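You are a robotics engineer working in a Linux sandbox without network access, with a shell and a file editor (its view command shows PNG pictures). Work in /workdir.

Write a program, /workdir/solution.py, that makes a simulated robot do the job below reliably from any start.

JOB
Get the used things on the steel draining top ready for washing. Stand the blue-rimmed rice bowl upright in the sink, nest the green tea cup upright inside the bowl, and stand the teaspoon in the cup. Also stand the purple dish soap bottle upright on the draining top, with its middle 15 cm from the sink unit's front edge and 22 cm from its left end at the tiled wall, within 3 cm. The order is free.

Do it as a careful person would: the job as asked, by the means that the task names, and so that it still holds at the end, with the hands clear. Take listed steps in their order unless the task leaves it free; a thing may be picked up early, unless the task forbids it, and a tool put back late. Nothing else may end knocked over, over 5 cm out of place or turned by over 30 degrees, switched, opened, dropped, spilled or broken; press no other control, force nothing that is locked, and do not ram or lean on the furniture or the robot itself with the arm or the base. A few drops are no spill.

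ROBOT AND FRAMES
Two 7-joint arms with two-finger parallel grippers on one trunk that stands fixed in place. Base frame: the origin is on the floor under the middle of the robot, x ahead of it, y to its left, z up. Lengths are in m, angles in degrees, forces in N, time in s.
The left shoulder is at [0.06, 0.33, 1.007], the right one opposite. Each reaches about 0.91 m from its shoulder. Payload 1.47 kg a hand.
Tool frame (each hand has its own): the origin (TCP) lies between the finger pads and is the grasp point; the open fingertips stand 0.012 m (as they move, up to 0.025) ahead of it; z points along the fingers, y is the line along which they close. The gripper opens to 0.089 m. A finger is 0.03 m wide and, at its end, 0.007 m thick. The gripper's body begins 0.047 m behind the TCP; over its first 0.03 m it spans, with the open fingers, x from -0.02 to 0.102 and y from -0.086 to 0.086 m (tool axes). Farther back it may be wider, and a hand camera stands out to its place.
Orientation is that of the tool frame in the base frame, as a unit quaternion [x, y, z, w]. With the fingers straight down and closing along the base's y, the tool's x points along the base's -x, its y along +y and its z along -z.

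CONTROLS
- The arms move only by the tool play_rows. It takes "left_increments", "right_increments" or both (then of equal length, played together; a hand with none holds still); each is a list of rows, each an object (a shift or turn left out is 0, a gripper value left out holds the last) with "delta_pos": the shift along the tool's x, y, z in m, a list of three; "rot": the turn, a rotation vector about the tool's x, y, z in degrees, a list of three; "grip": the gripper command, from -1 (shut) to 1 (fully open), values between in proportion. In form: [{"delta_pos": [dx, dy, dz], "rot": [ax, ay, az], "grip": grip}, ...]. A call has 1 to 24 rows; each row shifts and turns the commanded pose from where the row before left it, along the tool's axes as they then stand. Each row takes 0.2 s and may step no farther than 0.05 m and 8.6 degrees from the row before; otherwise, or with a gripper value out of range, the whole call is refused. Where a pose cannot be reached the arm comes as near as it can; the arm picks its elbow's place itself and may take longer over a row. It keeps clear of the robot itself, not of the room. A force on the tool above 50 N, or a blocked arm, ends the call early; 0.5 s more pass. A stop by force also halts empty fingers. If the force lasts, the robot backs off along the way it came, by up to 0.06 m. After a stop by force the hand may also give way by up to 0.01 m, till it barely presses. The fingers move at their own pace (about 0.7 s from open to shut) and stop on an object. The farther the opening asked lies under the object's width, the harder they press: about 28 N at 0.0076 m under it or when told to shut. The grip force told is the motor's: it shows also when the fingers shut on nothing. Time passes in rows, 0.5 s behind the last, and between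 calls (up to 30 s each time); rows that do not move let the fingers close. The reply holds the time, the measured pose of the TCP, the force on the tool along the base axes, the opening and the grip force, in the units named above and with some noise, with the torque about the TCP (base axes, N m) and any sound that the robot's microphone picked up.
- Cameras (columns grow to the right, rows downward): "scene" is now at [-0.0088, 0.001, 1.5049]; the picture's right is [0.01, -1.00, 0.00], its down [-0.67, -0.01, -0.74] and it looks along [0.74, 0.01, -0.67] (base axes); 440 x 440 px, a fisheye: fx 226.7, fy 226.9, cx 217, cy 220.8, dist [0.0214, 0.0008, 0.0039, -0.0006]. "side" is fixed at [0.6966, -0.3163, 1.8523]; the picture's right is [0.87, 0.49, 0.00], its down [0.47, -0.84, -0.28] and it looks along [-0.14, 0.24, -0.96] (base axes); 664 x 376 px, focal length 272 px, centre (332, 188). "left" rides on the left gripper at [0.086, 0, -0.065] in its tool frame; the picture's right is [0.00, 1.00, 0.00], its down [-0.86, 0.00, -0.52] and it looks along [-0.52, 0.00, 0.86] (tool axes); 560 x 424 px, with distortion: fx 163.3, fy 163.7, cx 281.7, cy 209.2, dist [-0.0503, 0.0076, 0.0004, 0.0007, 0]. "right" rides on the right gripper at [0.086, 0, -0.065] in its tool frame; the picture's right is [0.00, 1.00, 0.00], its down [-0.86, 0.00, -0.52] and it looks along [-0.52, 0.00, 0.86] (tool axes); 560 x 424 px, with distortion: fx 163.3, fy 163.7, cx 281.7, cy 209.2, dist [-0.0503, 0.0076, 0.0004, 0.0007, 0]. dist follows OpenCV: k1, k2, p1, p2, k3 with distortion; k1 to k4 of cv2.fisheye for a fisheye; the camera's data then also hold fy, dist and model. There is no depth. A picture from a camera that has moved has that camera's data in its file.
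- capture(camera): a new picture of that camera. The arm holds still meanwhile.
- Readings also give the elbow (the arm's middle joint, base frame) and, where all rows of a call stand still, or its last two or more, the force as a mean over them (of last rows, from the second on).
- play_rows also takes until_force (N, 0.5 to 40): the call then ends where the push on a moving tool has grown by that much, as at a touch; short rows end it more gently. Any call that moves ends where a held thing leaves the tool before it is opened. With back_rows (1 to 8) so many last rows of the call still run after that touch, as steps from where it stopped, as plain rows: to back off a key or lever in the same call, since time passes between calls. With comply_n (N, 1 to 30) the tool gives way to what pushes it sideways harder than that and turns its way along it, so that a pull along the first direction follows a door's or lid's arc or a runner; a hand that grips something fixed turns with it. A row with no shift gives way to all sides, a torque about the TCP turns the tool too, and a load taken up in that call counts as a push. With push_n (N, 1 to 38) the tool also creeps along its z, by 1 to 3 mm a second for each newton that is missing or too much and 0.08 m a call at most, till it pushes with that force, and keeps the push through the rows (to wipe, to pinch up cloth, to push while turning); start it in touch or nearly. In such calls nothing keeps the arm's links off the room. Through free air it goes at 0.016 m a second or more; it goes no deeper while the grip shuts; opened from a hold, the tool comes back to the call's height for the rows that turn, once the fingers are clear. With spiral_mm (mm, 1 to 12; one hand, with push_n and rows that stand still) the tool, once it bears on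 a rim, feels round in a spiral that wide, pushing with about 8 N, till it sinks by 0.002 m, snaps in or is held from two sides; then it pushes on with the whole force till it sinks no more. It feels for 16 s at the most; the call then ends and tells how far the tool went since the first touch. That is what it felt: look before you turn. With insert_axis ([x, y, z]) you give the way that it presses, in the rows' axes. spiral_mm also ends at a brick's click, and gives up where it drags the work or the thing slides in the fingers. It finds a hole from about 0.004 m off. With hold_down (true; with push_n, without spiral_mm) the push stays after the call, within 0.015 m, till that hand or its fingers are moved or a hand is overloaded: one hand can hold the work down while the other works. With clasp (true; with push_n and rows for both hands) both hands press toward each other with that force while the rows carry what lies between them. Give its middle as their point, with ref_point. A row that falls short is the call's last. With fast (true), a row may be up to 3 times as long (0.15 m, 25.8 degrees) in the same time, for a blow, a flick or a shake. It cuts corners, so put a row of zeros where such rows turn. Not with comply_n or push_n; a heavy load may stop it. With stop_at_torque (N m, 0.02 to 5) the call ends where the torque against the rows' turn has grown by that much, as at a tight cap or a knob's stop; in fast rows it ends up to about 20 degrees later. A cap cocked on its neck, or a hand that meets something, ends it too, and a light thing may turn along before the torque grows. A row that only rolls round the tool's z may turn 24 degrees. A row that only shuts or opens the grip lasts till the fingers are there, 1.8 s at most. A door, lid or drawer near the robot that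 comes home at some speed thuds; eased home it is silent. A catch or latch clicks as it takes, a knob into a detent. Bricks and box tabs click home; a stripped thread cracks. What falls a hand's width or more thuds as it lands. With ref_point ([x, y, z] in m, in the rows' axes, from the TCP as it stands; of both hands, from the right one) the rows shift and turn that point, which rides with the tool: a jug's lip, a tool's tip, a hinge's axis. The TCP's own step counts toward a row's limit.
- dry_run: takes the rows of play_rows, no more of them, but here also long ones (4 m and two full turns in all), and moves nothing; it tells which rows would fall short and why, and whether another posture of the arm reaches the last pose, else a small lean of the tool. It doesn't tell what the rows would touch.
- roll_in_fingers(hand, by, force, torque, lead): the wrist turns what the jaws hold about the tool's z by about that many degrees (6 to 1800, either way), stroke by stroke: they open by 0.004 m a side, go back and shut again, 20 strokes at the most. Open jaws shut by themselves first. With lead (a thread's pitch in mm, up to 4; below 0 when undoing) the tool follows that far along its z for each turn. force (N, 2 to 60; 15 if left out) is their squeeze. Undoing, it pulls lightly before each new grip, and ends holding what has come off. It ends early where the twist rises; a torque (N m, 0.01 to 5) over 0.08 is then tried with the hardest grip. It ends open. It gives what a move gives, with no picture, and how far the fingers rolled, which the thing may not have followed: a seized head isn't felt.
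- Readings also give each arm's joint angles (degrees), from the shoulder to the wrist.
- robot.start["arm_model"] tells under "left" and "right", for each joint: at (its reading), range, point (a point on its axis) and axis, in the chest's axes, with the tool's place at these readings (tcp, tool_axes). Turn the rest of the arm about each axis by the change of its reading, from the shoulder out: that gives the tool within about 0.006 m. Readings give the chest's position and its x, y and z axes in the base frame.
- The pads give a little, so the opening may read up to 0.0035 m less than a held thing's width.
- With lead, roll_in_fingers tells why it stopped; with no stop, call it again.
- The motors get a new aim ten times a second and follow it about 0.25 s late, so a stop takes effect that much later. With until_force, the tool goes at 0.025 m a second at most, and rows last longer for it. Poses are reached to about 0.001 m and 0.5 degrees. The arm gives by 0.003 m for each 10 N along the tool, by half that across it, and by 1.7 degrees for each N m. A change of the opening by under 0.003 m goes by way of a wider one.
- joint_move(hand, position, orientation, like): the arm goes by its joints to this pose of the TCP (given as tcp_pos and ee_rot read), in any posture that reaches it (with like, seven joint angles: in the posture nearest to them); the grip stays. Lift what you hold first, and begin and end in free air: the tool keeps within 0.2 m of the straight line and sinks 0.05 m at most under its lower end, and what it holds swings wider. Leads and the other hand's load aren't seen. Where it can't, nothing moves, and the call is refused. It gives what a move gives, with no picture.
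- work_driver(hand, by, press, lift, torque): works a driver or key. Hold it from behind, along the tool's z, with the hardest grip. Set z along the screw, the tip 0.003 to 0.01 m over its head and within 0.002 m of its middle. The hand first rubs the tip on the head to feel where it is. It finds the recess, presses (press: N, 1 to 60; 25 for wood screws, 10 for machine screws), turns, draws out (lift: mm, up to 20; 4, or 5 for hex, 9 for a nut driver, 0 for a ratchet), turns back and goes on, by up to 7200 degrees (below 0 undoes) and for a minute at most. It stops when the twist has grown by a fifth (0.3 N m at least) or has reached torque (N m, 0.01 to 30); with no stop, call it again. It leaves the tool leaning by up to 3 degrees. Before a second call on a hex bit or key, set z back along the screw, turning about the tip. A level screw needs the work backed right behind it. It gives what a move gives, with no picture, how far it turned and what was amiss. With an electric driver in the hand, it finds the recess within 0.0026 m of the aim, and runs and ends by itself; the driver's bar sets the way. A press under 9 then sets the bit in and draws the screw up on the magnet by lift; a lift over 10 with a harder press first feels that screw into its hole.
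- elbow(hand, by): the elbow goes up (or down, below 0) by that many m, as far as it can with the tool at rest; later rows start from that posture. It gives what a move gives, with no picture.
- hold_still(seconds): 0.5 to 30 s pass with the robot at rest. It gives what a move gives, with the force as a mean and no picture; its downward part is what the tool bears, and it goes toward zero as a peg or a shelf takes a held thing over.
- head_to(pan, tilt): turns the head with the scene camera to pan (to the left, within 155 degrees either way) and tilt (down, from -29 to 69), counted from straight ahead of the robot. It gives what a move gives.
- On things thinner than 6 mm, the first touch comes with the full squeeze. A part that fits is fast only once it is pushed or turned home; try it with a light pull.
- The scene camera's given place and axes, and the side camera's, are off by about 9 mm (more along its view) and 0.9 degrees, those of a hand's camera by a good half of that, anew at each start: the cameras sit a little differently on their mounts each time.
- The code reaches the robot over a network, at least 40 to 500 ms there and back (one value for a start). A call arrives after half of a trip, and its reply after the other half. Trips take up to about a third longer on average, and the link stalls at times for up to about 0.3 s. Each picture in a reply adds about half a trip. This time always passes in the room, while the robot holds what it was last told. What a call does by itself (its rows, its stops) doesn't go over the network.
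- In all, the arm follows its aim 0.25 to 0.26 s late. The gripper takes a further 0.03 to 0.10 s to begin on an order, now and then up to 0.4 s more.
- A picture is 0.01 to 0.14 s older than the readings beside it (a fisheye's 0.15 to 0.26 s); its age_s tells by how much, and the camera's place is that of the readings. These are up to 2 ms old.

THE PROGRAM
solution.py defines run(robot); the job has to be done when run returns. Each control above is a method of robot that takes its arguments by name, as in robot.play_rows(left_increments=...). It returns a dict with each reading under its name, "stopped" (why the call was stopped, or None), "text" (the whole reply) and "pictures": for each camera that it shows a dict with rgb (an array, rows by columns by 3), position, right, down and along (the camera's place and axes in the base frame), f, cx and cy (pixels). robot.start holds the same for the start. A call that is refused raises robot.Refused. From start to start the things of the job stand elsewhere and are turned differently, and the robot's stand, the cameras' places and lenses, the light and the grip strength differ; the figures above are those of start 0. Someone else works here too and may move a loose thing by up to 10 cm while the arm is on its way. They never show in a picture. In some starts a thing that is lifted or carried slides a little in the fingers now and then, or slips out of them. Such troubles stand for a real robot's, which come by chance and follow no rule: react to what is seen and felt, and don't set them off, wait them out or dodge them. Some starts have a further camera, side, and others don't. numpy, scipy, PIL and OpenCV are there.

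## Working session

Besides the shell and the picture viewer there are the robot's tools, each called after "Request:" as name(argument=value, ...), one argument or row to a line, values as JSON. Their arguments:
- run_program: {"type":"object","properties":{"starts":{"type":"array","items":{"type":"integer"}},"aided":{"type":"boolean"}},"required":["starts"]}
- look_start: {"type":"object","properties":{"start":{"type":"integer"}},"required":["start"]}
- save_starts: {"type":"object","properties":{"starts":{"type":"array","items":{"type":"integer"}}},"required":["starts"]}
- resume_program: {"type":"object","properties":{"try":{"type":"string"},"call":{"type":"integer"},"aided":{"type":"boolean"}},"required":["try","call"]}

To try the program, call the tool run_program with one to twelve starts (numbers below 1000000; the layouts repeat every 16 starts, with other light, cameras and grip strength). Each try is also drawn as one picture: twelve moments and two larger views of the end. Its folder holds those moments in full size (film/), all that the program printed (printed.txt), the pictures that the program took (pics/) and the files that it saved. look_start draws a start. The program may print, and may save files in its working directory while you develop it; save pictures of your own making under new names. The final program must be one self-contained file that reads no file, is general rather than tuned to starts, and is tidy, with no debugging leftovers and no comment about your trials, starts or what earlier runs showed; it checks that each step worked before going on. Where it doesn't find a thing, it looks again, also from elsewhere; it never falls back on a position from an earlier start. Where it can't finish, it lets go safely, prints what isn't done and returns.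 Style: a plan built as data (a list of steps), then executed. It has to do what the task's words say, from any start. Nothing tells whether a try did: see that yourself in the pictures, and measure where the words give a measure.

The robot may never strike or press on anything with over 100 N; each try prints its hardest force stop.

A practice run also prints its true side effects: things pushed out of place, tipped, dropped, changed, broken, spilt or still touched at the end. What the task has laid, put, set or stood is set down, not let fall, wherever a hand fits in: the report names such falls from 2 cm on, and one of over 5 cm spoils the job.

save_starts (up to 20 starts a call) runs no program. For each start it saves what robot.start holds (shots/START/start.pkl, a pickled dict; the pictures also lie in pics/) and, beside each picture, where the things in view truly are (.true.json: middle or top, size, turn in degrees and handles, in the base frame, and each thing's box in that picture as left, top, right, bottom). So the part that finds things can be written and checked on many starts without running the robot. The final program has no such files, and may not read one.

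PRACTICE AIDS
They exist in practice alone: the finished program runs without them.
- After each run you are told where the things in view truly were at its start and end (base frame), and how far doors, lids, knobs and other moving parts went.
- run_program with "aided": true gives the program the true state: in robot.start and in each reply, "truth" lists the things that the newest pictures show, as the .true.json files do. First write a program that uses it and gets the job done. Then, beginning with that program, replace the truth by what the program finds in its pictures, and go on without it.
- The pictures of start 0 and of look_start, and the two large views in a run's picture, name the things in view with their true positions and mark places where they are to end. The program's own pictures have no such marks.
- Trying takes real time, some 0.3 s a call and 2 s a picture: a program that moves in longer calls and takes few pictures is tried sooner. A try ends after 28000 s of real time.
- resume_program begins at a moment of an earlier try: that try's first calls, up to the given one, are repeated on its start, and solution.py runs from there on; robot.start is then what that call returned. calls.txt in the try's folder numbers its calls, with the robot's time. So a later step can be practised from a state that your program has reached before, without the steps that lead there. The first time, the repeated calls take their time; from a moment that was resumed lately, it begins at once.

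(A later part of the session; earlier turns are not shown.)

```bash
cd /workdir; cat src/40_view.py src/45_finding.py
```

```text
# ---------------------------------------------------------------- pictures

CAMERA_MOUNT = shift([0.086, 0, -0.065]) @ turn(LEFT, -31.1) @ turn(UP, 90)


class View:
    """One picture, split into brightness and tint, and the place it was taken from."""

    def __init__(self, picture, arm=None):
        self.arm, self.fisheye = arm, picture.get("model") == "fisheye"
        self.focal, self.dist = picture["f"], np.array(picture["dist"], float)
        self.lens = np.array([[self.focal, 0, picture["cx"]], [0, picture["fy"], picture["cy"]], [0, 0, 1]])
        axes = np.transpose([picture["right"], picture["down"], picture["along"]])
        self.given = pose(Rotation.from_matrix(axes).as_matrix(), picture["position"])
        rgb = picture["rgb"].astype(np.float32)
        grey = rgb.mean(-1, keepdims=True)
        plain = (grey[..., 0] > 45) & (grey[..., 0] < 200)
        rgb /= np.median((rgb / (grey + 1))[plain], axis=0)
        grey = rgb.mean(-1, keepdims=True)
        self.brightness = np.log(grey[..., 0] + 15)
        self.detail = self.brightness - cv2.GaussianBlur(self.brightness, None, 3.5)
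        self.tint = cv2.GaussianBlur((rgb - grey) / (grey + 30), None, 0.5)
        self.warmth = self.tint @ np.float32([1.2, 0, -1.2])
        self.size = np.array(grey.shape[1::-1])
        self.hidden = np.zeros(grey.shape[:2], np.uint8)
        if arm:
            self.tool, self.opening = self.given @ inverse(CAMERA_MOUNT), arm.reading("opening")
            self.hide(carry(self.tool, hand_shape(self.opening)))

    @property
    def place(self):
        """The camera's pose, with what has been learnt of how it sits on its mount."""
        return self.given @ self.arm.camera_error if self.arm else self.given

    def project(self, points):
        """Pixels of base-frame points; those behind the camera fall far outside."""
        x, y, z = np.moveaxis(carry(inverse(self.place), points), -1, 0)
        k = self.dist
        if self.fisheye:
            angle = np.arctan2(np.hypot(x, y), z)
            scale = angle * np.polyval([*k[::-1], 1], angle ** 2) / (np.hypot(x, y) + 1e-9)
            x, y = x * scale, y * scale
        else:
            depth = np.maximum(z, np.hypot(x, y) / 3 + 1e-9)
            x, y = x / depth, y / depth
            square = x * x + y * y
            scale = np.polyval([k[4], k[1], k[0], 1], square) + 2 * (k[2] * y + k[3] * x)
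            x, y = x * scale + k[3] * square, y * scale + k[2] * square
        return np.stack([x, y], -1) * np.diag(self.lens)[:2] + self.lens[:2, 2]

    def rays(self, pixels):
        """Unit directions, in the camera's axes, of pixels."""
        pixels = np.asarray(pixels, float).reshape(-1, 1, 2)
        if self.fisheye:
            flat = cv2.fisheye.undistortPoints(pixels, self.lens, self.dist)
        else:
            flat = cv2.undistortPointsIter(pixels, self.lens, self.dist, None, None, (cv2.TERM_CRITERIA_COUNT, 25, 0))
        return unit(np.column_stack([flat[:, 0], np.ones(len(flat))]))

    def hide(self, solids):
        """Leave out what convex solids, each given by its corners, cover in the picture."""
        self.hidden = self.hidden.copy()
        for corners in solids:
            if carry(inverse(self.place), corners)[:, 2].max() > 0:
                hull = cv2.convexHull(np.rint(self.project(corners)).astype(np.int32))
                cv2.fillConvexPoly(self.hidden, hull, 1)
                cv2.polylines(self.hidden, [hull], True, 1, 5)
        return self

    def sample(self, layer, pixels, outside=np.nan):
        where = np.moveaxis(pixels[..., ::-1], -1, 0)
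        return ndimage.map_coordinates(layer, where, order=1, cval=outside, output=np.float32)

    def read(self, layer, points):
        """A layer's values at base-frame points; NaN where the picture does not show them."""
        pixels = self.project(points)
        return np.where(self.shows(pixels), self.sample(layer, pixels), np.nan)

    def shows(self, pixels):
        """Which pixels lie well inside the picture and are not hidden."""
        inside = ((pixels > 2) & (pixels < self.size - 3)).all(-1)
        return inside & (self.sample(self.hidden, pixels, 1) == 0)

    def coloured(self, colour):
        """A layer that is about 1 or more where the picture has this colour, and 0 where it is grey."""
        return np.maximum(self.tint @ np.float32(colour), -0.3)

    def meets_level(self, ray, height):
        """Where a ray of the camera crosses a height."""
        direction = self.place[:3, :3] @ ray
        return self.place[:3, 3] + direction * (height - self.place[2, 3]) / min(direction[2], -0.02)


def hand_shape(opening):
    """The parts of the gripper that its camera sees, as the corners of convex solids in the tool frame."""
    side, depth = finger_pivot(opening)
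    pad = opening / 2

    def joined(near, far):
        return np.vstack([corners_of((-x, x), ys, (z,)) for x, ys, z in (near, far)])

    half = np.array([joined((.016, (pad, pad + .013), depth + .03), (.016, (pad, pad + .007), depth + .061)),
                     joined((.016, (pad + .004, side + .012), depth), (.016, (pad, pad + .013), depth + .03)),
                     joined((.016, (.01, .06), -.07), (.016, (pad + .004, side + .012), depth)),
                     joined((.04, (0, .06), -.085), (.021, (0, .045), -.046))])
    return np.concatenate([half, half * [1, -1, 1]])


# ---------------------------------------------------------------- finding by edges

PITCH = 0.002           # of the grids on which a level is searched
LEAST_TINT = 0.3        # how strong a colour must be to count


def best_of(score, poses):
    """The pose that scores highest, and its score."""
    scores = np.concatenate([score(poses[first:first + 2000]) for first in range(0, len(poses), 2000)])
    return poses[np.argmax(scores)], scores.max()


def around(start, steps, reach=1):
    """A grid of poses about the start: steps along and about its axes, so many to either side."""
    reach = np.broadcast_to(reach, 6) * (np.asarray(steps) > 0)
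    return start @ nudge(combinations(*[np.arange(-n, n + 1) for n in reach]).T * steps)


def climb(score, start, steps, rounds=3):
    """Improve a pose in ever smaller steps; tells it and its score."""
    for k in range(3 * rounds):
        start, value = best_of(score, around(start, np.divide(steps, 2 ** (k // 3))))
    return start, value


def flattened(view, layer, corner, shape, height):
    """A layer of the picture as it lies on a level grid."""
    return view.read(layer, carry(corner, np.dstack([*np.indices(shape) * PITCH, np.full(shape, height)])))


def summits(scores, most):
    """Rows and columns of the highest peaks."""
    cells = np.argwhere((scores == ndimage.maximum_filter(scores, 7)) & (scores > 0))
    return cells[np.argsort(-scores[tuple(cells.T)])[:most]]


def contrast(view, layer, poses, high, low, full):
    """For each pose, how much higher a layer is at some of its points than at their partners: -1 to 1."""
    gap = view.read(layer, carry(poses, high)) - view.read(layer, carry(poses, low))
    return np.nan_to_num(np.tanh(gap / full)).mean(-1)


# A fingertip's outline from its pad's front middle: both ends of an edge, and the way out across it.
FINGER_EDGES = [
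    ((.015, .0075, -.036), (.015, .0074, -.019), (0, 1, 0)), ((.015, .0066, -.014), (.015, .0067, -.003), (0, 1, 0)),
    ((.014, .0055, -.0013), (.014, .002, -.0013), (0, 0, 1)), ((.011, 0, -.001), (-.013, 0, -.001), (0, -1, 0)),
    ((-.015, -.0001, -.004), (-.015, -.0003, -.034), (0, -1, 0)),
]


def camera_error(views):
    """How a hand's camera sits off its mount, from where its pictures show the dark fingertips."""
    edge = np.vstack([np.linspace(start, end, 6) for start, end, _ in FINGER_EDGES])
    out = np.repeat([way for _, _, way in FINGER_EDGES], 6, axis=0)

    def score(errors, gap):
        total = 0
        for view in views:
            tip = edge + [0, view.opening / 2, fingertip_reach(view.opening)]
            tools = view.place @ inverse(CAMERA_MOUNT @ errors)
            grey = np.exp(view.brightness)
            outer, inner = (view.sample(grey, view.project(carry(tools, np.vstack([side, side * [1, -1, 1]]))))
                            for side in (tip + gap * out, tip - gap * out))
            total += np.nan_to_num(np.tanh((outer - inner) / 40)).mean(-1)
        return total / len(views)

    rough, _ = best_of(lambda errors: score(errors, 0.002), around(np.eye(4), [0.002] * 3 + [0] * 3, 8))
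    return climb(lambda errors: score(errors, 0.0008), rough, [0.0008] * 3 + [0, 0, 0.4])[0]


def unit_score(views, poses, gap):
    """How well the pictures show the warm-tinted sink and sealing strips and the dark drain there."""
    inner, outer = (rounded(circle(0.111 + side, TOP, 40), (0.0956, 0.189)) + [0.2475, SINK_MIDDLE[1], 0]
                    for side in (-gap, gap))
    strips = corners_of(np.linspace(0.03, 0.3, 8), (LEFT_END + 0.001, RIGHT_END + 0.001), [TOP])
    beside = strips - np.sign(strips) * (0.005 + gap) * LEFT
    floor, drain = (circle(DRAIN_RADIUS + side, 0, 20) + DRAIN for side in (gap, -gap))
    return np.mean([0.45 * contrast(view, view.warmth, poses, inner, outer, 0.06)
                    + 0.2 * contrast(view, view.warmth, poses, strips, beside, 0.08)
                    + 0.35 * contrast(view, view.brightness, poses, floor, drain, 0.5) for view in views], axis=0)


def find_unit(views, near=None):
    """The sink unit's pose and how sure that is."""
    if near is None:
        grid = around(shift(0.35 * AHEAD), [0.02, 0.02, 0, 0, 0, 3], [11, 6, 0, 0, 0, 3])
        near, _ = best_of(lambda poses: unit_score(views, poses, 0.016), grid)
        near, _ = climb(lambda poses: unit_score(views, poses, 0.01), near, [0.006, 0.006, 0, 0, 0, 1], 1)
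    return climb(lambda poses: unit_score(views, poses, 0.005), near, [0.003, 0.003, 0, 0, 0, 0.4])


def spoon_outline():
    """Points round the spoon and their outward normals, in five parts: sides of handle and scoop, and ends."""
    def scoop(angle):
        return np.column_stack([SCOOP_MIDDLE + 0.021 * np.cos(angle), 0.014 * np.sin(angle), 0.0075 + 0 * angle,
                                unit(np.column_stack([2 * np.cos(angle), 3 * np.sin(angle), 0 * angle]))])

    handle = np.linspace((-0.06, 0.005, 0.0014, *LEFT), (0.017, 0.0024, 0.0056, *LEFT), 12)
    end = np.linspace((-0.0635, -0.003, 0.001, *-AHEAD), (-0.0635, 0.003, 0.001, *-AHEAD), 4)
    sides = [part * np.tile([1, side, 1], 2) for part in (handle, scoop(np.linspace(0.7, 2.55, 12))) for side in (1, -1)]
    return np.hsplit(np.vstack(sides + [scoop(np.linspace(-0.55, 0.55, 8)), end]), 2)


SPOON_EDGE, SPOON_OUT = spoon_outline()


def edge_agreement(view, layer, points, outward, along):
    """How clearly a layer falls outward across an edge at these points: -1 to 1, NaN where hidden."""
    pixels = view.project(points)
    tangent = unit(view.project(points + 0.001 * along) - pixels + 1e-9)
    normal = tangent[..., ::-1] * [1, -1]
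    normal *= np.sign(((view.project(points + 0.001 * outward) - pixels) * normal).sum(-1, keepdims=True))
    gap = 0.8 + 0.0007 * view.focal / np.linalg.norm(points - view.place[:3, 3], axis=-1, keepdims=True)
    fall, drift = (view.sample(layer, pixels - gap * way) - view.sample(layer, pixels + gap * way)
                   for way in (normal, tangent))
    clearness = np.maximum(fall ** 2 - drift ** 2, 0) / (fall ** 2 + drift ** 2 + 0.05 ** 2)
    return np.where(view.shows(pixels), np.sign(fall) * clearness, np.nan)


def spoon_edges(view, poses):
    """For each pose and point of the spoon's outline, how clear an edge the picture shows there: 0 to 1."""
    outward = SPOON_OUT @ np.swapaxes(poses[:, :3, :3], 1, 2)
    along = np.cross(poses[:, None, :3, 2], outward)
    agreement = edge_agreement(view, view.detail, carry(poses, SPOON_EDGE), outward, along)
    return np.maximum(agreement, -0.5 * agreement)


def mean_shown(values, least):
    """The mean of what is not hidden; with fewer than the least number of values, the missing count as 0."""
    return np.nansum(values, -1) / np.maximum(np.isfinite(values).sum(-1), least)


def spoon_score(view, poses):
    """For each pose, how well the picture shows every part of the spoon there: 0 to 1."""
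    parts = mean_shown(spoon_edges(view, poses).reshape(len(poses), 5, -1), 8)
    return np.maximum(parts, 0.02).prod(-1) ** 0.2


def spoon_in_fingers(view, start):
    """The held spoon's pose, which may have slid or swung from the start, and how well the picture shows it."""
    pads = view.tool @ shift((fingertip_reach(view.opening) - 0.004) * UP)

    def score(frames):
        distance, angle = apart(pads, frames)
        return mean_shown(spoon_edges(view, frames @ inverse(pads) @ start), 30) - 5 * distance - angle / 400

    rough, _ = best_of(score, around(pads, [0.002, 0.0015, 0.002, 0, 2, 0], [6, 1, 4, 0, 14, 0]))
    found, value = climb(score, rough, [0.001, 0.001, 0.001, 1, 1, 1], 2)
    return found @ inverse(pads) @ start, value


def standing_spoon(view, cup):
    """The spoon's likeliest pose leaning in the cup, by its pale handle, and how well the picture shows that."""
    turned, out, aside, width = combinations(range(0, 360, 3), np.arange(-4, 3) * 0.004, (-0.008, 0, 0.008), (1, 0.5))
    tips = np.column_stack([out, aside, 0 * out + CUP_FLOOR])
    down = unit(tips - [CUP_RIM[0] - 0.005, 0, CUP_RIM[1]])
    side = unit(np.cross(UP, down))
    poses = cup @ turn(UP, turned) @ pose(np.stack([down, side, np.cross(down, side)], -1), tips) @ shift(-SPOON_TIP)
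    handle = carry(poses, SPOON_EDGE[:9] * [1, 0, 1])
    along = poses[:, None, :3, 0]
    across = np.cross(along, unit(handle - view.place[:3, 3]))
    paleness = view.brightness - 3 * np.abs(view.warmth)
    sides = [edge_agreement(view, paleness, handle + way * width[:, None, None] * SPOON_EDGE[:9, 1:2], way, along)
             for way in (unit(across), -unit(across))]
    scores = np.nan_to_num(np.minimum(*sides)).mean(-1) * (np.linalg.norm(across[:, 4], axis=-1) > 0.25)
    return poses[np.argmax(scores)], scores.max()


def lying_spoons(view, corner, free):
    """Likely poses of the spoon lying on a level: free marks the cells of a grid where it may."""
    flat = flattened(view, view.detail, corner, free.shape, 0.005)
    slope = np.nan_to_num(np.gradient(flat, axis=0) + 1j * np.gradient(flat, axis=1))
    slope /= np.hypot(np.abs(slope), 0.03)
    layers = np.float32([slope.real, slope.imag, (slope ** 2).real, (slope ** 2).imag])
    half, yaws, scores = int(0.07 / PITCH), np.arange(0, 360, 6), []
    for frame in turn(UP, yaws):
        rows, columns = np.rint(carry(frame, SPOON_EDGE)[:, :2] / PITCH).astype(int).T + half
        out = carry(frame, SPOON_OUT) @ [1, 1j, 0]
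        kernels = np.zeros((4, 2 * half + 1, 2 * half + 1), np.float32)
        kernels[:, rows, columns] = -out.real / 2, -out.imag / 2, (out ** 2).real, (out ** 2).imag
        scores.append(sum(cv2.filter2D(layer, -1, kernel) for layer, kernel in zip(layers, kernels)) * free)
    yaw = yaws[np.argmax(scores, axis=0)]
    return [corner @ shift([row * PITCH, column * PITCH, 0]) @ turn(UP, yaw[row, column])
            for row, column in summits(np.max(scores, axis=0), 8)]


# ---------------------------------------------------------------- finding by colour

def silhouette(points):
    """Corner rays of the cone from the origin round the points, and the outward normal before each."""
    rays = unit(points)
    middle = unit(rays.mean(0))
    right = unit(np.cross(middle, [0.3, 0.9, 0.1]))
    flat = rays @ np.transpose([right, np.cross(middle, right)]) / np.maximum(rays @ middle, 0.02)[:, None]
    corners = rays[cv2.convexHull(flat.astype(np.float32), returnPoints=False)[:, 0]]
    normals = unit(np.cross(corners, np.roll(corners, 1, 0)) + 1e-15)
    return corners, normals * -np.sign(normals @ middle)[:, None]


def outline_matches(view, thing, place, reach):
    """Rays to the thing's real outline within reach (pixels) of where it would run there, and the share so met."""
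    hull = carry(inverse(view.place) @ place, thing.look.hull)
    corners, normals = silhouette(hull)
    before = np.roll(corners, 1, 0)
    lengths = np.linalg.norm(corners - before, axis=1)
    marks = np.linspace(0, lengths.sum(), 80, endpoint=False)
    side = np.searchsorted(np.cumsum(lengths), marks, side="right")
    share = (np.cumsum(lengths)[side] - marks) / lengths[side]
    rays = unit(corners[side] + (before - corners)[side] * share[:, None])
    millimetre = 0.001 * view.focal / np.linalg.norm(hull.mean(0))
    gap, reach = int(4 + 3 * millimetre), int(2 * (reach + 0.7 * millimetre))
    steps = np.arange(-reach - 2 * gap, reach + 2 * gap + 1)
    probes = rays[:, None] + normals[side, None] * steps[:, None] / (2 * view.focal)
    values = view.read(view.coloured(thing.look.colour), carry(view.place, probes))
    values = ndimage.convolve1d(values, np.hanning(gap // 2 * 2 + 1) / (gap // 2), axis=1)
    response = sum(weight * np.roll(values, k * gap, 1) for k, weight in zip((1, 0, -1), thing.look.profile))
    peaks = (response > np.maximum(np.roll(response, 1, 1), np.roll(response, -1, 1))) & (response > LEAST_TINT)
    merit = np.where(peaks & (np.abs(steps) <= reach), response * (1 - 0.4 * np.abs(steps) / reach), 0)
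    met = np.flatnonzero(merit.max(1) > 0)
    shown = np.isfinite(response[:, len(steps) // 2]).sum()
    return unit(probes[met, merit.argmax(1)[met]]), min(len(met) / max(shown, 32), 1)


def fit_outline(view, thing, start, freedom, pivot=None, gates=(12, 5, 2.5)):
    """Fit the thing to its coloured outline; tells its pose and the share of the outline that matches.

    freedom is how far it may well lie off along and about the axes of pivot (the base's, at its middle).
    """
    pivot = shift(carry(start, thing.middle)) if pivot is None else pivot
    spread = np.diag(freedom)[np.asarray(freedom) > 0]
    values, to_camera, in_pivot = np.zeros(len(spread)), inverse(view.place), inverse(pivot) @ start

    def placed(values):
        return pivot @ nudge(values @ spread) @ in_pivot

    def misfit(values, rays):
        normals = silhouette(carry(to_camera @ placed(values), thing.look.hull))[1]
        return np.concatenate([(rays @ normals.T).max(1) * view.focal, values])

    for gate in gates:
        rays, _ = outline_matches(view, thing, placed(values), gate)
        if len(rays) < 12:
            return start, 0.0
        values = least_squares(misfit, values + 1e-3, args=(rays,), loss="soft_l1", f_scale=gate / 6,
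                               diff_step=1e-3, max_nfev=10).x
    return placed(values), outline_matches(view, thing, placed(values), 1)[1]


def coloured_in_fingers(view, thing, start):
    """The held thing's pose, which may have slid or swung from the start, and how well the picture shows it."""
    fits = []
    for slide, swing in itertools.product((0, 0.012), (0, -15, 15)):
        guess = view.tool @ shift(slide * UP) @ turn(LEFT, swing) @ inverse(view.tool) @ start
        found, match = fit_outline(view, thing, guess, [0.008, 0.002, 0.008, 3, 10, 6], view.tool)
        fits.append((found, match - np.arccos(min(found[:3, 2] @ start[:3, 2], 1)) / 4))
        if fits[-1][1] > 0.85:
            break
    return max(fits, key=lambda fit: fit[1])


def standing_dishes(view, dish, corner, free):
    """Likely poses of the dish upright on a level: free marks the cells of a grid where it may stand."""
    radius, _, height = dish.look.hull[0]
    flat = np.tanh(np.nan_to_num(flattened(view, view.coloured(dish.look.colour), corner, free.shape, height)))
    half = int(radius / PITCH) + 5
    off_rim = np.hypot(*(np.indices((2 * half + 1,) * 2) - half)) - radius / PITCH
    kernel = (1 - (off_rim / 1.5) ** 2) * np.exp(-(off_rim / 1.5) ** 2 / 2)
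    scores = cv2.filter2D(flat, -1, kernel) * free
    return [corner @ shift([row * PITCH, column * PITCH, 0]) for row, column in summits(scores, 2)]


def cap_foremost(view, bottle):
    """A lying bottle's pose or that end for end, whichever has its cap where the picture shows one."""
    poses = np.array([bottle, bottle @ shift(BODY_HEIGHT * UP) @ turn(bottle[2, :3], 180)])
    heights = np.linspace(0.153, 0.186, 12)
    cap, along = carry(poses, np.outer(heights, UP)), poses[:, None, :3, 2]
    across = unit(np.cross(along, cap - view.place[:3, 3]))
    radii = np.where(heights < 0.17, CAP_RADIUS, SPOUT_RADIUS)[:, None]
    edges = np.hstack([edge_agreement(view, view.detail, cap + way * radii, way, along) for way in (across, -across)])
    return poses[np.argmax(np.nan_to_num(np.maximum(edges, -0.5 * edges), nan=0.15).mean(-1))]


def patch_middles(view, colour):
    """Rays to the middles of the largest patches of a colour."""
    mask = cv2.morphologyEx(np.uint8(view.coloured(colour) > 2 * LEAST_TINT), cv2.MORPH_CLOSE, np.ones((7, 7)))
    _, _, sizes, middles = cv2.connectedComponentsWithStats(mask * (view.hidden == 0))
    return [view.rays(middles[k])[0] for k in 1 + np.argsort(-sizes[1:, -1])[:2] if sizes[k, -1] > 60]
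```

```bash
cd /workdir; cat src/60_world.py src/80_plan.py
```

```text
# ---------------------------------------------------------------- what is known of the scene

GOOD_MATCH, FAIR_MATCH, POOR_MATCH = 0.8, 0.5, 0.4      # share of a coloured outline that a picture bears out
SURE_SPOON, FAIR_SPOON = 0.8, 0.55      # scores of a spoon found anywhere, and of one where it was before
SURE_HANDLE, FAIR_HANDLE = 0.55, 0.4    # the same of a spoon that stands in the cup
CLOSE_LOOK, WIDE_LOOK = 0.22, 0.3       # distances of the camera
SHARP = 0.007                           # doubt of a place that has been seen from close by
PRESS = 0.003                           # how far a planned touch may overlap


class World:
    """The robot's readings, the sink unit and the things, kept up to date by looking."""

    def __init__(self, robot):
        self.robot, self.readings = robot, dict(robot.start)
        self.random = np.random.default_rng(0)
        self.things = {thing.name: thing for thing in (rice_bowl(), tea_cup(), soap_bottle(), teaspoon())}
        self.bowl, self.cup, self.bottle, self.spoon = self.things.values()
        self.arms = {name: Arm(self, name) for name in ("left", "right")}
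        self.unit, self.surveyed = None, False
        self.just_seen = set()
        for arm in self.arms.values():
            self.view_from(arm, robot.start["pictures"][arm.name])

    def call(self, control, **arguments):
        try:
            reply = getattr(self.robot, control)(**arguments)
        except self.robot.Refused as refusal:
            raise Refusal(f"{control} was refused: {refusal}") from None
        self.readings.update(reply)
        self.just_seen.clear()
        return reply

    def other_arm(self, arm):
        return next(other for other in self.arms.values() if other is not arm)

    def resting(self):
        """The things whose place is known and that no hand holds."""
        held = [arm.held for arm in self.arms.values()]
        return [thing for thing in self.things.values() if thing.pose is not None and thing not in held]

    def on_unit(self, points):
        return carry(inverse(self.unit), points)

    def slack(self, centres, radii, margins, bearing):
        """Clearance of spheres from the room and the things, beyond their margins."""
        local = self.on_unit(centres)
        gaps = {thing.name: thing.distance(centres) for thing in self.resting() if thing is not bearing.carried}
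        gaps[SURFACE] = surface_distance(local)
        nearest = fitting_distance(local)
        if not self.surveyed:
            nearest = np.minimum(nearest - 0.02, box_distance(local, (0, -1, 0), (1, 1, TOP + 0.19)))
        for name, gap in gaps.items():
            if name in bearing.touching:
                gap[(margins <= FINGER_MARGIN) & (gap > radii - PRESS)] = np.inf
            nearest = np.minimum(nearest, gap)
        return nearest - radii - margins

    def room_for(self, thing, places):
        """The thing's least clearance, at each of these poses, from all but the surface that it rests on."""
        return self.slack(carry(places, thing.spheres[:, :3]), *thing.spheres[:, 3:].T,
                          Bearing(0, NO_LOAD, thing, [SURFACE])).min(-1)

    def level_under(self, thing, point):
        """The height of what would bear the thing at this point; NaN off the unit."""
        x, y, _ = self.on_unit(point)
        bowl = self.bowl
        if thing is not bowl and bowl in self.resting() and tilt_of(bowl.pose) < 20:
            if np.linalg.norm((point - bowl.centre)[:2]) < 0.035:
                return bowl.pose[2, 3] + BOWL_FLOOR
        if inside_sink(np.array([x, y, TOP])) > 0:
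            return SINK_FLOOR
        return TOP if 0 < x < 0.5 and RIGHT_END < y < LEFT_END else np.nan

    def picture(self, arm):
        """A new view from the hand; the first ones with it empty also show how its camera sits."""
        self.call("hold_still", seconds=0.5)
        return self.view_from(arm, self.call("capture", camera=arm.name)["pictures"][arm.name])

    @staticmethod
    def view_from(arm, picture):
        view = View(picture, arm)
        if arm.reading("opening") > OPEN - 0.003 and len(arm.empty_views) < 3:
            arm.empty_views.append(view)
            arm.camera_error = camera_error(arm.empty_views)
        return view

    def study(self, view, wanted=None):
        """Note where the view shows the things; tells whether the wanted one was among them."""
        seen = []
        for thing in self.things.values():
            if all(arm.held is not thing for arm in self.arms.values()):
                locate = self.locate_spoon if thing is self.spoon else self.locate_coloured
                found = locate(view, thing, thing is wanted)
                if found is not None:
                    self.note_place(view, thing, found, thing is wanted)
                    seen.append(thing)
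        return wanted in seen

    def note_place(self, view, thing, found, wanted):
        """Take a sighting over, unless it only blurs what a closer one has shown."""
        sight = view.place[:3, 3] - carry(found, thing.middle)
        doubt = 0.02 * np.linalg.norm(sight) / np.sqrt(max(unit(sight)[2], 0.2))
        moved = thing.pose is None or thing.stray(found) > 1.3 * doubt + 0.002
        if doubt < 1.3 * thing.doubt or thing.pose is None or (moved and (wanted or doubt < SHARP)):
            thing.pose, thing.doubt = found, doubt
        if doubt < SHARP:
            self.just_seen.add(thing)

    def levels(self):
        """For the top and the sink's floor: the corner of a grid over it, and the cells where a thing may rest."""
        cells = np.dstack([*np.indices((290, 540)) * PITCH, np.zeros((290, 540))]) + [-0.04, -0.54, 0]
        within = box_distance(cells, (0.005, RIGHT_END, 0), (0.48, LEFT_END, 0)) <= 0
        yield self.unit @ shift(cells[0, 0] + TOP * UP), within & (inside_sink(cells + TOP * UP) < 0.01)
        yield self.unit @ shift(cells[0, 0] + SINK_FLOOR * UP), inside_sink(cells + SINK_FLOOR * UP) > 0

    def settled(self, thing, place):
        """The pose in which the thing would come to rest from there."""
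        rest = thing.rest_near(place)
        middle, level = carry(place, thing.middle), self.level_under(thing, carry(place, thing.middle))
        turned = place[:3, :3] @ rest[:3, :3].T
        resting = turn(UP, heading_of(turned[:2, 0] + [turned[1, 1], -turned[0, 1]])) @ rest
        return shift([*(middle - carry(resting, thing.middle))[:2], TOP if np.isnan(level) else level]) @ resting

    def locate_coloured(self, view, thing, wanted):
        """The thing's pose as the view shows it, or None."""
        fits = []
        for start, needed in self.guesses(view, thing, wanted):
            found, match = fit_outline(view, thing, self.settled(thing, start), [0.05, 0.05, 0, 0, 0, 40])
            if match >= needed and abs(thing.lowest(found) - self.level_under(thing, carry(found, thing.middle))) < 0.015:
                fits.append((found, match))
                if match >= GOOD_MATCH:
                    break
        found = max(fits, key=lambda fit: fit[1], default=(None, 0))[0]
        return cap_foremost(view, found) if fits and thing is self.bottle and tilt_of(found) > 45 else found

    def guesses(self, view, thing, wanted):
        """Poses in which the view might show the thing, likely ones first, and the match that each needs."""
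        if thing.pose is not None:
            yield thing.pose, POOR_MATCH
        needed = FAIR_MATCH if wanted or thing.pose is None else GOOD_MATCH
        rests = thing.rests if wanted else thing.rests[:1]
        if thing is not self.bottle:
            rests = rests[1:]
            for corner, free in self.levels():
                yield from ((start, needed) for start in standing_dishes(view, thing, corner, free))
        for rest, ray, level in itertools.product(rests, patch_middles(view, thing.look.colour), (TOP, SINK_FLOOR)):
            middle = view.meets_level(ray, level + 0.8 * carry(rest, thing.middle)[2])
            if self.level_under(thing, middle) == level:
                for resting in turn(UP, np.arange(0, 360 if tilt_of(rest) else 180, 45)) @ rest:
                    yield shift(middle - carry(resting, thing.middle)) @ resting, needed + 0.2 * (tilt_of(rest) > 0)

    def locate_spoon(self, view, spoon, wanted):
        """The spoon's pose as the view shows it, standing in the cup or lying somewhere, or None."""
        lay = spoon.pose is not None and tilt_of(spoon.pose) < 30
        if self.cup in self.just_seen and self.cup.pose[2, 3] < TOP - 0.1:
            near = spoon.pose is not None and np.linalg.norm((spoon.centre - self.cup.centre)[:2]) < 0.07
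            found, score = standing_spoon(view, self.cup.pose)
            if (near and score > FAIR_HANDLE) or (spoon.pose is None and score > SURE_HANDLE):
                return found
        solids = [carry(thing.pose, thing.spheres[:, :3]) for thing in self.resting() if thing is not spoon]
        bare = copy.copy(view).hide(solids + [carry(self.unit, circle(LID_RADIUS, 0.005) + LID)])

        def refined(start):
            return climb(lambda poses: spoon_score(bare, poses), start, [0.001, 0.001, 0, 0, 0, 1.5], 2)

        fits = []
        if lay:
            near = around(self.settled(spoon, spoon.pose), [0.002, 0.002, 0, 0, 0, 3], [4, 4, 0, 0, 0, 2])
            found, score = refined(best_of(lambda poses: spoon_score(bare, poses), near)[0])
            if score > SURE_SPOON:
                return found
            fits += [(found, score)] * int(wanted and score > FAIR_SPOON)
        if wanted or spoon.pose is None:
            for corner, free in self.levels():
                fits += [fit for fit in map(refined, lying_spoons(bare, corner, free)) if fit[1] > SURE_SPOON]
        return max(fits, key=lambda fit: fit[1], default=(None, 0))[0]

    def bears_out(self, view, thing):
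        """Whether as much of the thing as the view shows lies where the thing was last seen."""
        if thing is self.spoon:
            near = around(thing.pose, [0.001, 0.001, 0, 0, 0, 1.5], [2, 3, 0, 0, 0, 1])
            return mean_shown(spoon_edges(view, near), 20).max() > FAIR_SPOON
        return outline_matches(view, thing, thing.pose, 4)[1] > POOR_MATCH

    def check_hold(self, arm):
        """Make sure that the hand still holds its thing, and see how that sits in the fingers now."""
        thing, view = arm.held, self.picture(arm)
        if not arm.grip.holds(arm.reading("opening")):
            raise Trouble(f"the {thing.name} has slipped out of the fingers")
        start = view.tool @ arm.in_hand
        found, match = spoon_in_fingers(view, start) if thing is self.spoon else coloured_in_fingers(view, thing, start)
        if match > FAIR_MATCH:
            arm.in_hand = inverse(view.tool) @ found
        thing.pose, thing.doubt = arm.tool @ arm.in_hand, np.inf
        self.study(view.hide([carry(view.tool @ arm.in_hand, thing.spheres[:, :3])]))
        return match

    def look_at(self, arm, point, distance, shun=(), thing=None):
        """Take the hand's camera where it has a clear view of the point, not near the places to shun."""
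        heading, lean, far = combinations(range(0, 360, 30), (-35, -15, 5, 20, 35, 55), (distance, 1.25 * distance))
        tools = tool_attitude(heading, lean)
        sight = (tools @ CAMERA_MOUNT @ turn(AHEAD, 8))[:, :3, 2]
        eyes = point - far[:, None] * sight
        tools = shift(eyes - (tools @ CAMERA_MOUNT)[:, :3, 3]) @ tools
        lines = point - np.linspace(0.05, distance, 12)[:, None] * sight[:, None]
        blocked = self.slack(lines, 0.015, 0, Bearing(0, carried=thing)).min(1) < 0
        costs = 2.0 * blocked + 0.8 * (1 + sight[:, 2]) + 2 * (far - distance)
        for place in shun:
            costs += 2 * np.exp(-(np.linalg.norm(eyes - place, axis=1) / (0.5 * distance)) ** 2)
        arm.go_to_one_of(tools, costs, "a viewpoint")
        return self.picture(arm)

    def find(self, arm, thing):
        """Look at the thing from close by; where it isn't seen, look again from elsewhere."""
        spots = carry(self.unit, [(0.2, 0.3, TOP), (0.22, -0.1, 0.68), (0.3, -0.35, TOP)])
        spots, shun = list(spots[::-1] if arm.name == "right" else spots) * 2, []
        while thing not in self.just_seen:
            if thing.pose is not None:
                view = self.look_at(arm, thing.centre, CLOSE_LOOK, shun, thing)
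            elif spots:
                view = self.look_at(arm, spots.pop(0), WIDE_LOOK, shun)
            else:
                break
            shun.append(view.place[:3, 3])
            if not self.study(view, thing) and len(shun) > 2:
                thing.pose = None
            if len(shun) > 11:
                break
        if thing not in self.just_seen:
            raise Trouble(f"the {thing.name} is nowhere to be seen")
# ---------------------------------------------------------------- the job

SOAP_SPOT = np.array([0.152, LEFT_END - 0.222, TOP])
SINK_SPOTS = [(0.17, -0.10), (0.17, -0.2), (0.2, -0.02), (0.2, -0.29)]
HEAD_TURNS = [(0, 45), (0, 60), (20, 45), (-20, 45)]
UNIT_SEEN = 0.25    # score of a sink unit that is really there
UPRIGHT = 10        # degrees
MOST_TRIES = 8
ROUNDS = 2          # the last round checks that every step still holds


def in_sink(world):
    spot, yaw = combinations(range(len(SINK_SPOTS)), range(0, 360, 20))
    spots = np.column_stack([np.array(SINK_SPOTS)[spot.astype(int)], 0 * spot + SINK_FLOOR])
    return Places(world.unit @ shift(spots) @ turn(UP, yaw), 1.5 * spot, [SURFACE])


def in_bowl(world):
    yaws = np.arange(0, 360, 20)
    return Places(shift(carry(world.bowl.pose, BOWL_FLOOR * UP)) @ turn(UP, yaws), 0.0 * yaws, ["bowl"])


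def in_cup(world):
    yaw, lean = combinations(range(0, 360, 20), (-20, 0, 12, 22))
    floor = shift(carry(world.cup.pose, CUP_FLOOR * UP)) @ turn(UP, yaw) @ shift(np.outer(lean * 0.0003, AHEAD))
    return Places(floor @ turn(LEFT, 90 - lean) @ shift(-SPOON_TIP), np.abs(np.abs(lean) - 18) / 30, ["cup"])


def on_soap_spot(world):
    yaws = np.arange(0, 360, 20)
    return Places(world.unit @ shift(SOAP_SPOT) @ turn(UP, yaws), 0.0 * yaws, [SURFACE])


def bowl_stands_in_sink(world):
    return tilt_of(world.bowl.pose) < UPRIGHT and abs(world.bowl.pose[2, 3] - SINK_FLOOR) < 0.01


def cup_stands_in_bowl(world):
    return tilt_of(world.cup.pose) < UPRIGHT and apart(in_bowl(world).poses[0], world.cup.pose)[0] < 0.015


def spoon_stands_in_cup(world):
    x, y, z = carry(inverse(world.cup.pose) @ world.spoon.pose, SPOON_TIP)
    return np.hypot(x, y) < CUP_RIM[0] and z < 0.03 and tilt_of(world.spoon.pose) > 40


def soap_stands_on_spot(world):
    miss = world.on_unit(world.bottle.pose[:3, 3]) - SOAP_SPOT
    return tilt_of(world.bottle.pose) < UPRIGHT and np.linalg.norm(miss) < 0.015


# A step: what it is for, the thing, where that may go, how to tell that it is there, and the thing that
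# must be in its place first.
Step = namedtuple("Step", "aim thing places is_done after", defaults=(None,))
PLAN = [
    Step("stand the bowl in the sink", "bowl", in_sink, bowl_stands_in_sink),
    Step("nest the cup in the bowl", "cup", in_bowl, cup_stands_in_bowl, after="bowl"),
    Step("stand the spoon in the cup", "spoon", in_cup, spoon_stands_in_cup, after="cup"),
    Step("stand the soap on the draining top", "bottle", on_soap_spot, soap_stands_on_spot),
]


# ---------------------------------------------------------------- carrying the plan out

def persist(action, subject):
    """Try an action a few times; tells whether it went through."""
    for _ in range(4):
        try:
            action(subject)
            return True
        except Trouble as trouble:
            print(f"{action.__name__}: {trouble}")
    return False


def park(arm):
    """Take the hand up and back, out of the way."""
    side = 1 if arm.name == "left" else -1
    x, y, z, heading = combinations((0.2, 0.26), (0.24, 0.3), (1.16, 1.24), range(0, 360, 30))
    spots = np.column_stack([x, side * y, z])
    if np.linalg.norm(spots - arm.tool[:3, 3], axis=1).min() > 0.02:
        arm.go_to_one_of(shift(spots) @ tool_attitude(heading, 0), 3 * (x - y - z), "the resting place")


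def first_views(world):
    """Views that show the sink unit before any arm moves; the head turns till there are some."""
    pictures, head_turns = world.robot.start["pictures"], list(HEAD_TURNS)
    views = [View(pictures[arm.name], arm) for arm in world.arms.values()] + [View(pictures["scene"])]
    while True:
        world.unit, score = find_unit(views)
        if score > UNIT_SEEN:
            return views
        if not head_turns:
            raise Trouble("the sink unit is nowhere to be seen")
        pan, tilt = head_turns.pop(0)
        world.call("head_to", pan=pan, tilt=tilt)
        views = [View(world.call("capture", camera="scene")["pictures"]["scene"])]


def survey(world):
    """Find the sink unit and the things: roughly from where the cameras are, then from close by."""
    left, right = world.arms.values()
    views = first_views(world)
    close = [world.look_at(right, carry(world.unit, (0.22, -0.25, 0.78)), WIDE_LOOK)]
    park(right)
    for spot in ((0.22, -0.03, 0.78), (0.18, 0.3, TOP)):
        close.append(world.look_at(left, carry(world.unit, spot), WIDE_LOOK))
    world.unit, _ = find_unit(close + close + views, world.unit)
    world.surveyed = True
    for view in close[::-1] + [view for view in views if view.arm]:
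        world.study(view)
    world.just_seen.clear()


def arms_for(world, thing, attempt):
    """Both arms, first the one on the thing's side; they take turns to search for a thing that is lost."""
    on_right = attempt % 2 if thing.pose is None else world.on_unit(thing.centre)[1] < -0.22
    return list(world.arms.values())[::-1 if on_right else 1]


def take(world, step, thing):
    """Pick the thing up so that it can go to its place or, failing that, to a spot where it is easier to take."""
    for arm in arms_for(world, thing, 0):
        park(world.other_arm(arm))
        pick = plan_pick(arm, thing, step.places(world)) or plan_pick(arm, thing, spots_on_top(world, thing))
        if pick:
            pick_up(arm, thing, pick)
            return arm
    raise Trouble(f"no clear way to take the {thing.name}")


def deliver(arm, step):
    """Set the held thing on its place or, where no way leads there, on the top to take it anew."""
    try:
        set_down(arm, lambda: step.places(arm.world))
    except NoRoute:
        set_down(arm, lambda: spots_on_top(arm.world, arm.held))


def holder(world):
    """The arm that holds a thing, or None. Fingers that have lost theirs are first taken away from it."""
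    for arm in world.arms.values():
        thing = arm.held
        if thing and arm.grip.holds(arm.reading("opening")):
            return arm
        if thing:
            let_go(arm, thing, arm.grip.open)
            thing.pose = world.settled(thing, thing.pose)
    return None


def free_hands(world):
    """Let go safely of what is still held: on a free spot of the top, or else on what lies below it."""
    arm = holder(world)
    if arm is None:
        return
    try:
        set_down(arm, lambda: spots_on_top(world, arm.held))
    except NoRoute:
        if not arm.feel(at_height(arm.held, arm.aim, arm.in_hand, SINK_FLOOR - OVERSHOOT)):
            raise
        let_go(arm, arm.held, arm.grip.open)


def carry_out(world, step):
    """Do one step, trying again after trouble; tells whether it is seen to be done."""
    thing = world.things[step.thing]
    for attempt in range(MOST_TRIES + 1):
        try:
            arm = holder(world)
            if arm is None:
                arm, other = arms_for(world, thing, attempt)
                if thing not in world.just_seen:
                    park(other)
                    world.find(arm, thing)
                if step.is_done(world):
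                    return True
                if attempt == MOST_TRIES:
                    break
                arm = take(world, step, thing)
            deliver(arm, step)
        except Trouble as trouble:
            print(f"{step.aim}: {trouble}")
    return False


def work_through(world):
    """Carry out the steps that can be; tells the things that are then in their places."""
    placed = []
    for step in PLAN:
        if step.after in [None] + placed and persist(free_hands, world) and carry_out(world, step):
            placed.append(step.thing)
    return placed


def run(robot):
    world, placed = World(robot), []
    if persist(survey, world):
        for _ in range(ROUNDS):
            placed = work_through(world)
        persist(free_hands, world)
        for arm in world.arms.values():
            persist(park, arm)
    for step in PLAN:
        print(f"{'Done' if step.thing in placed else 'Not done'}: {step.aim}")
```

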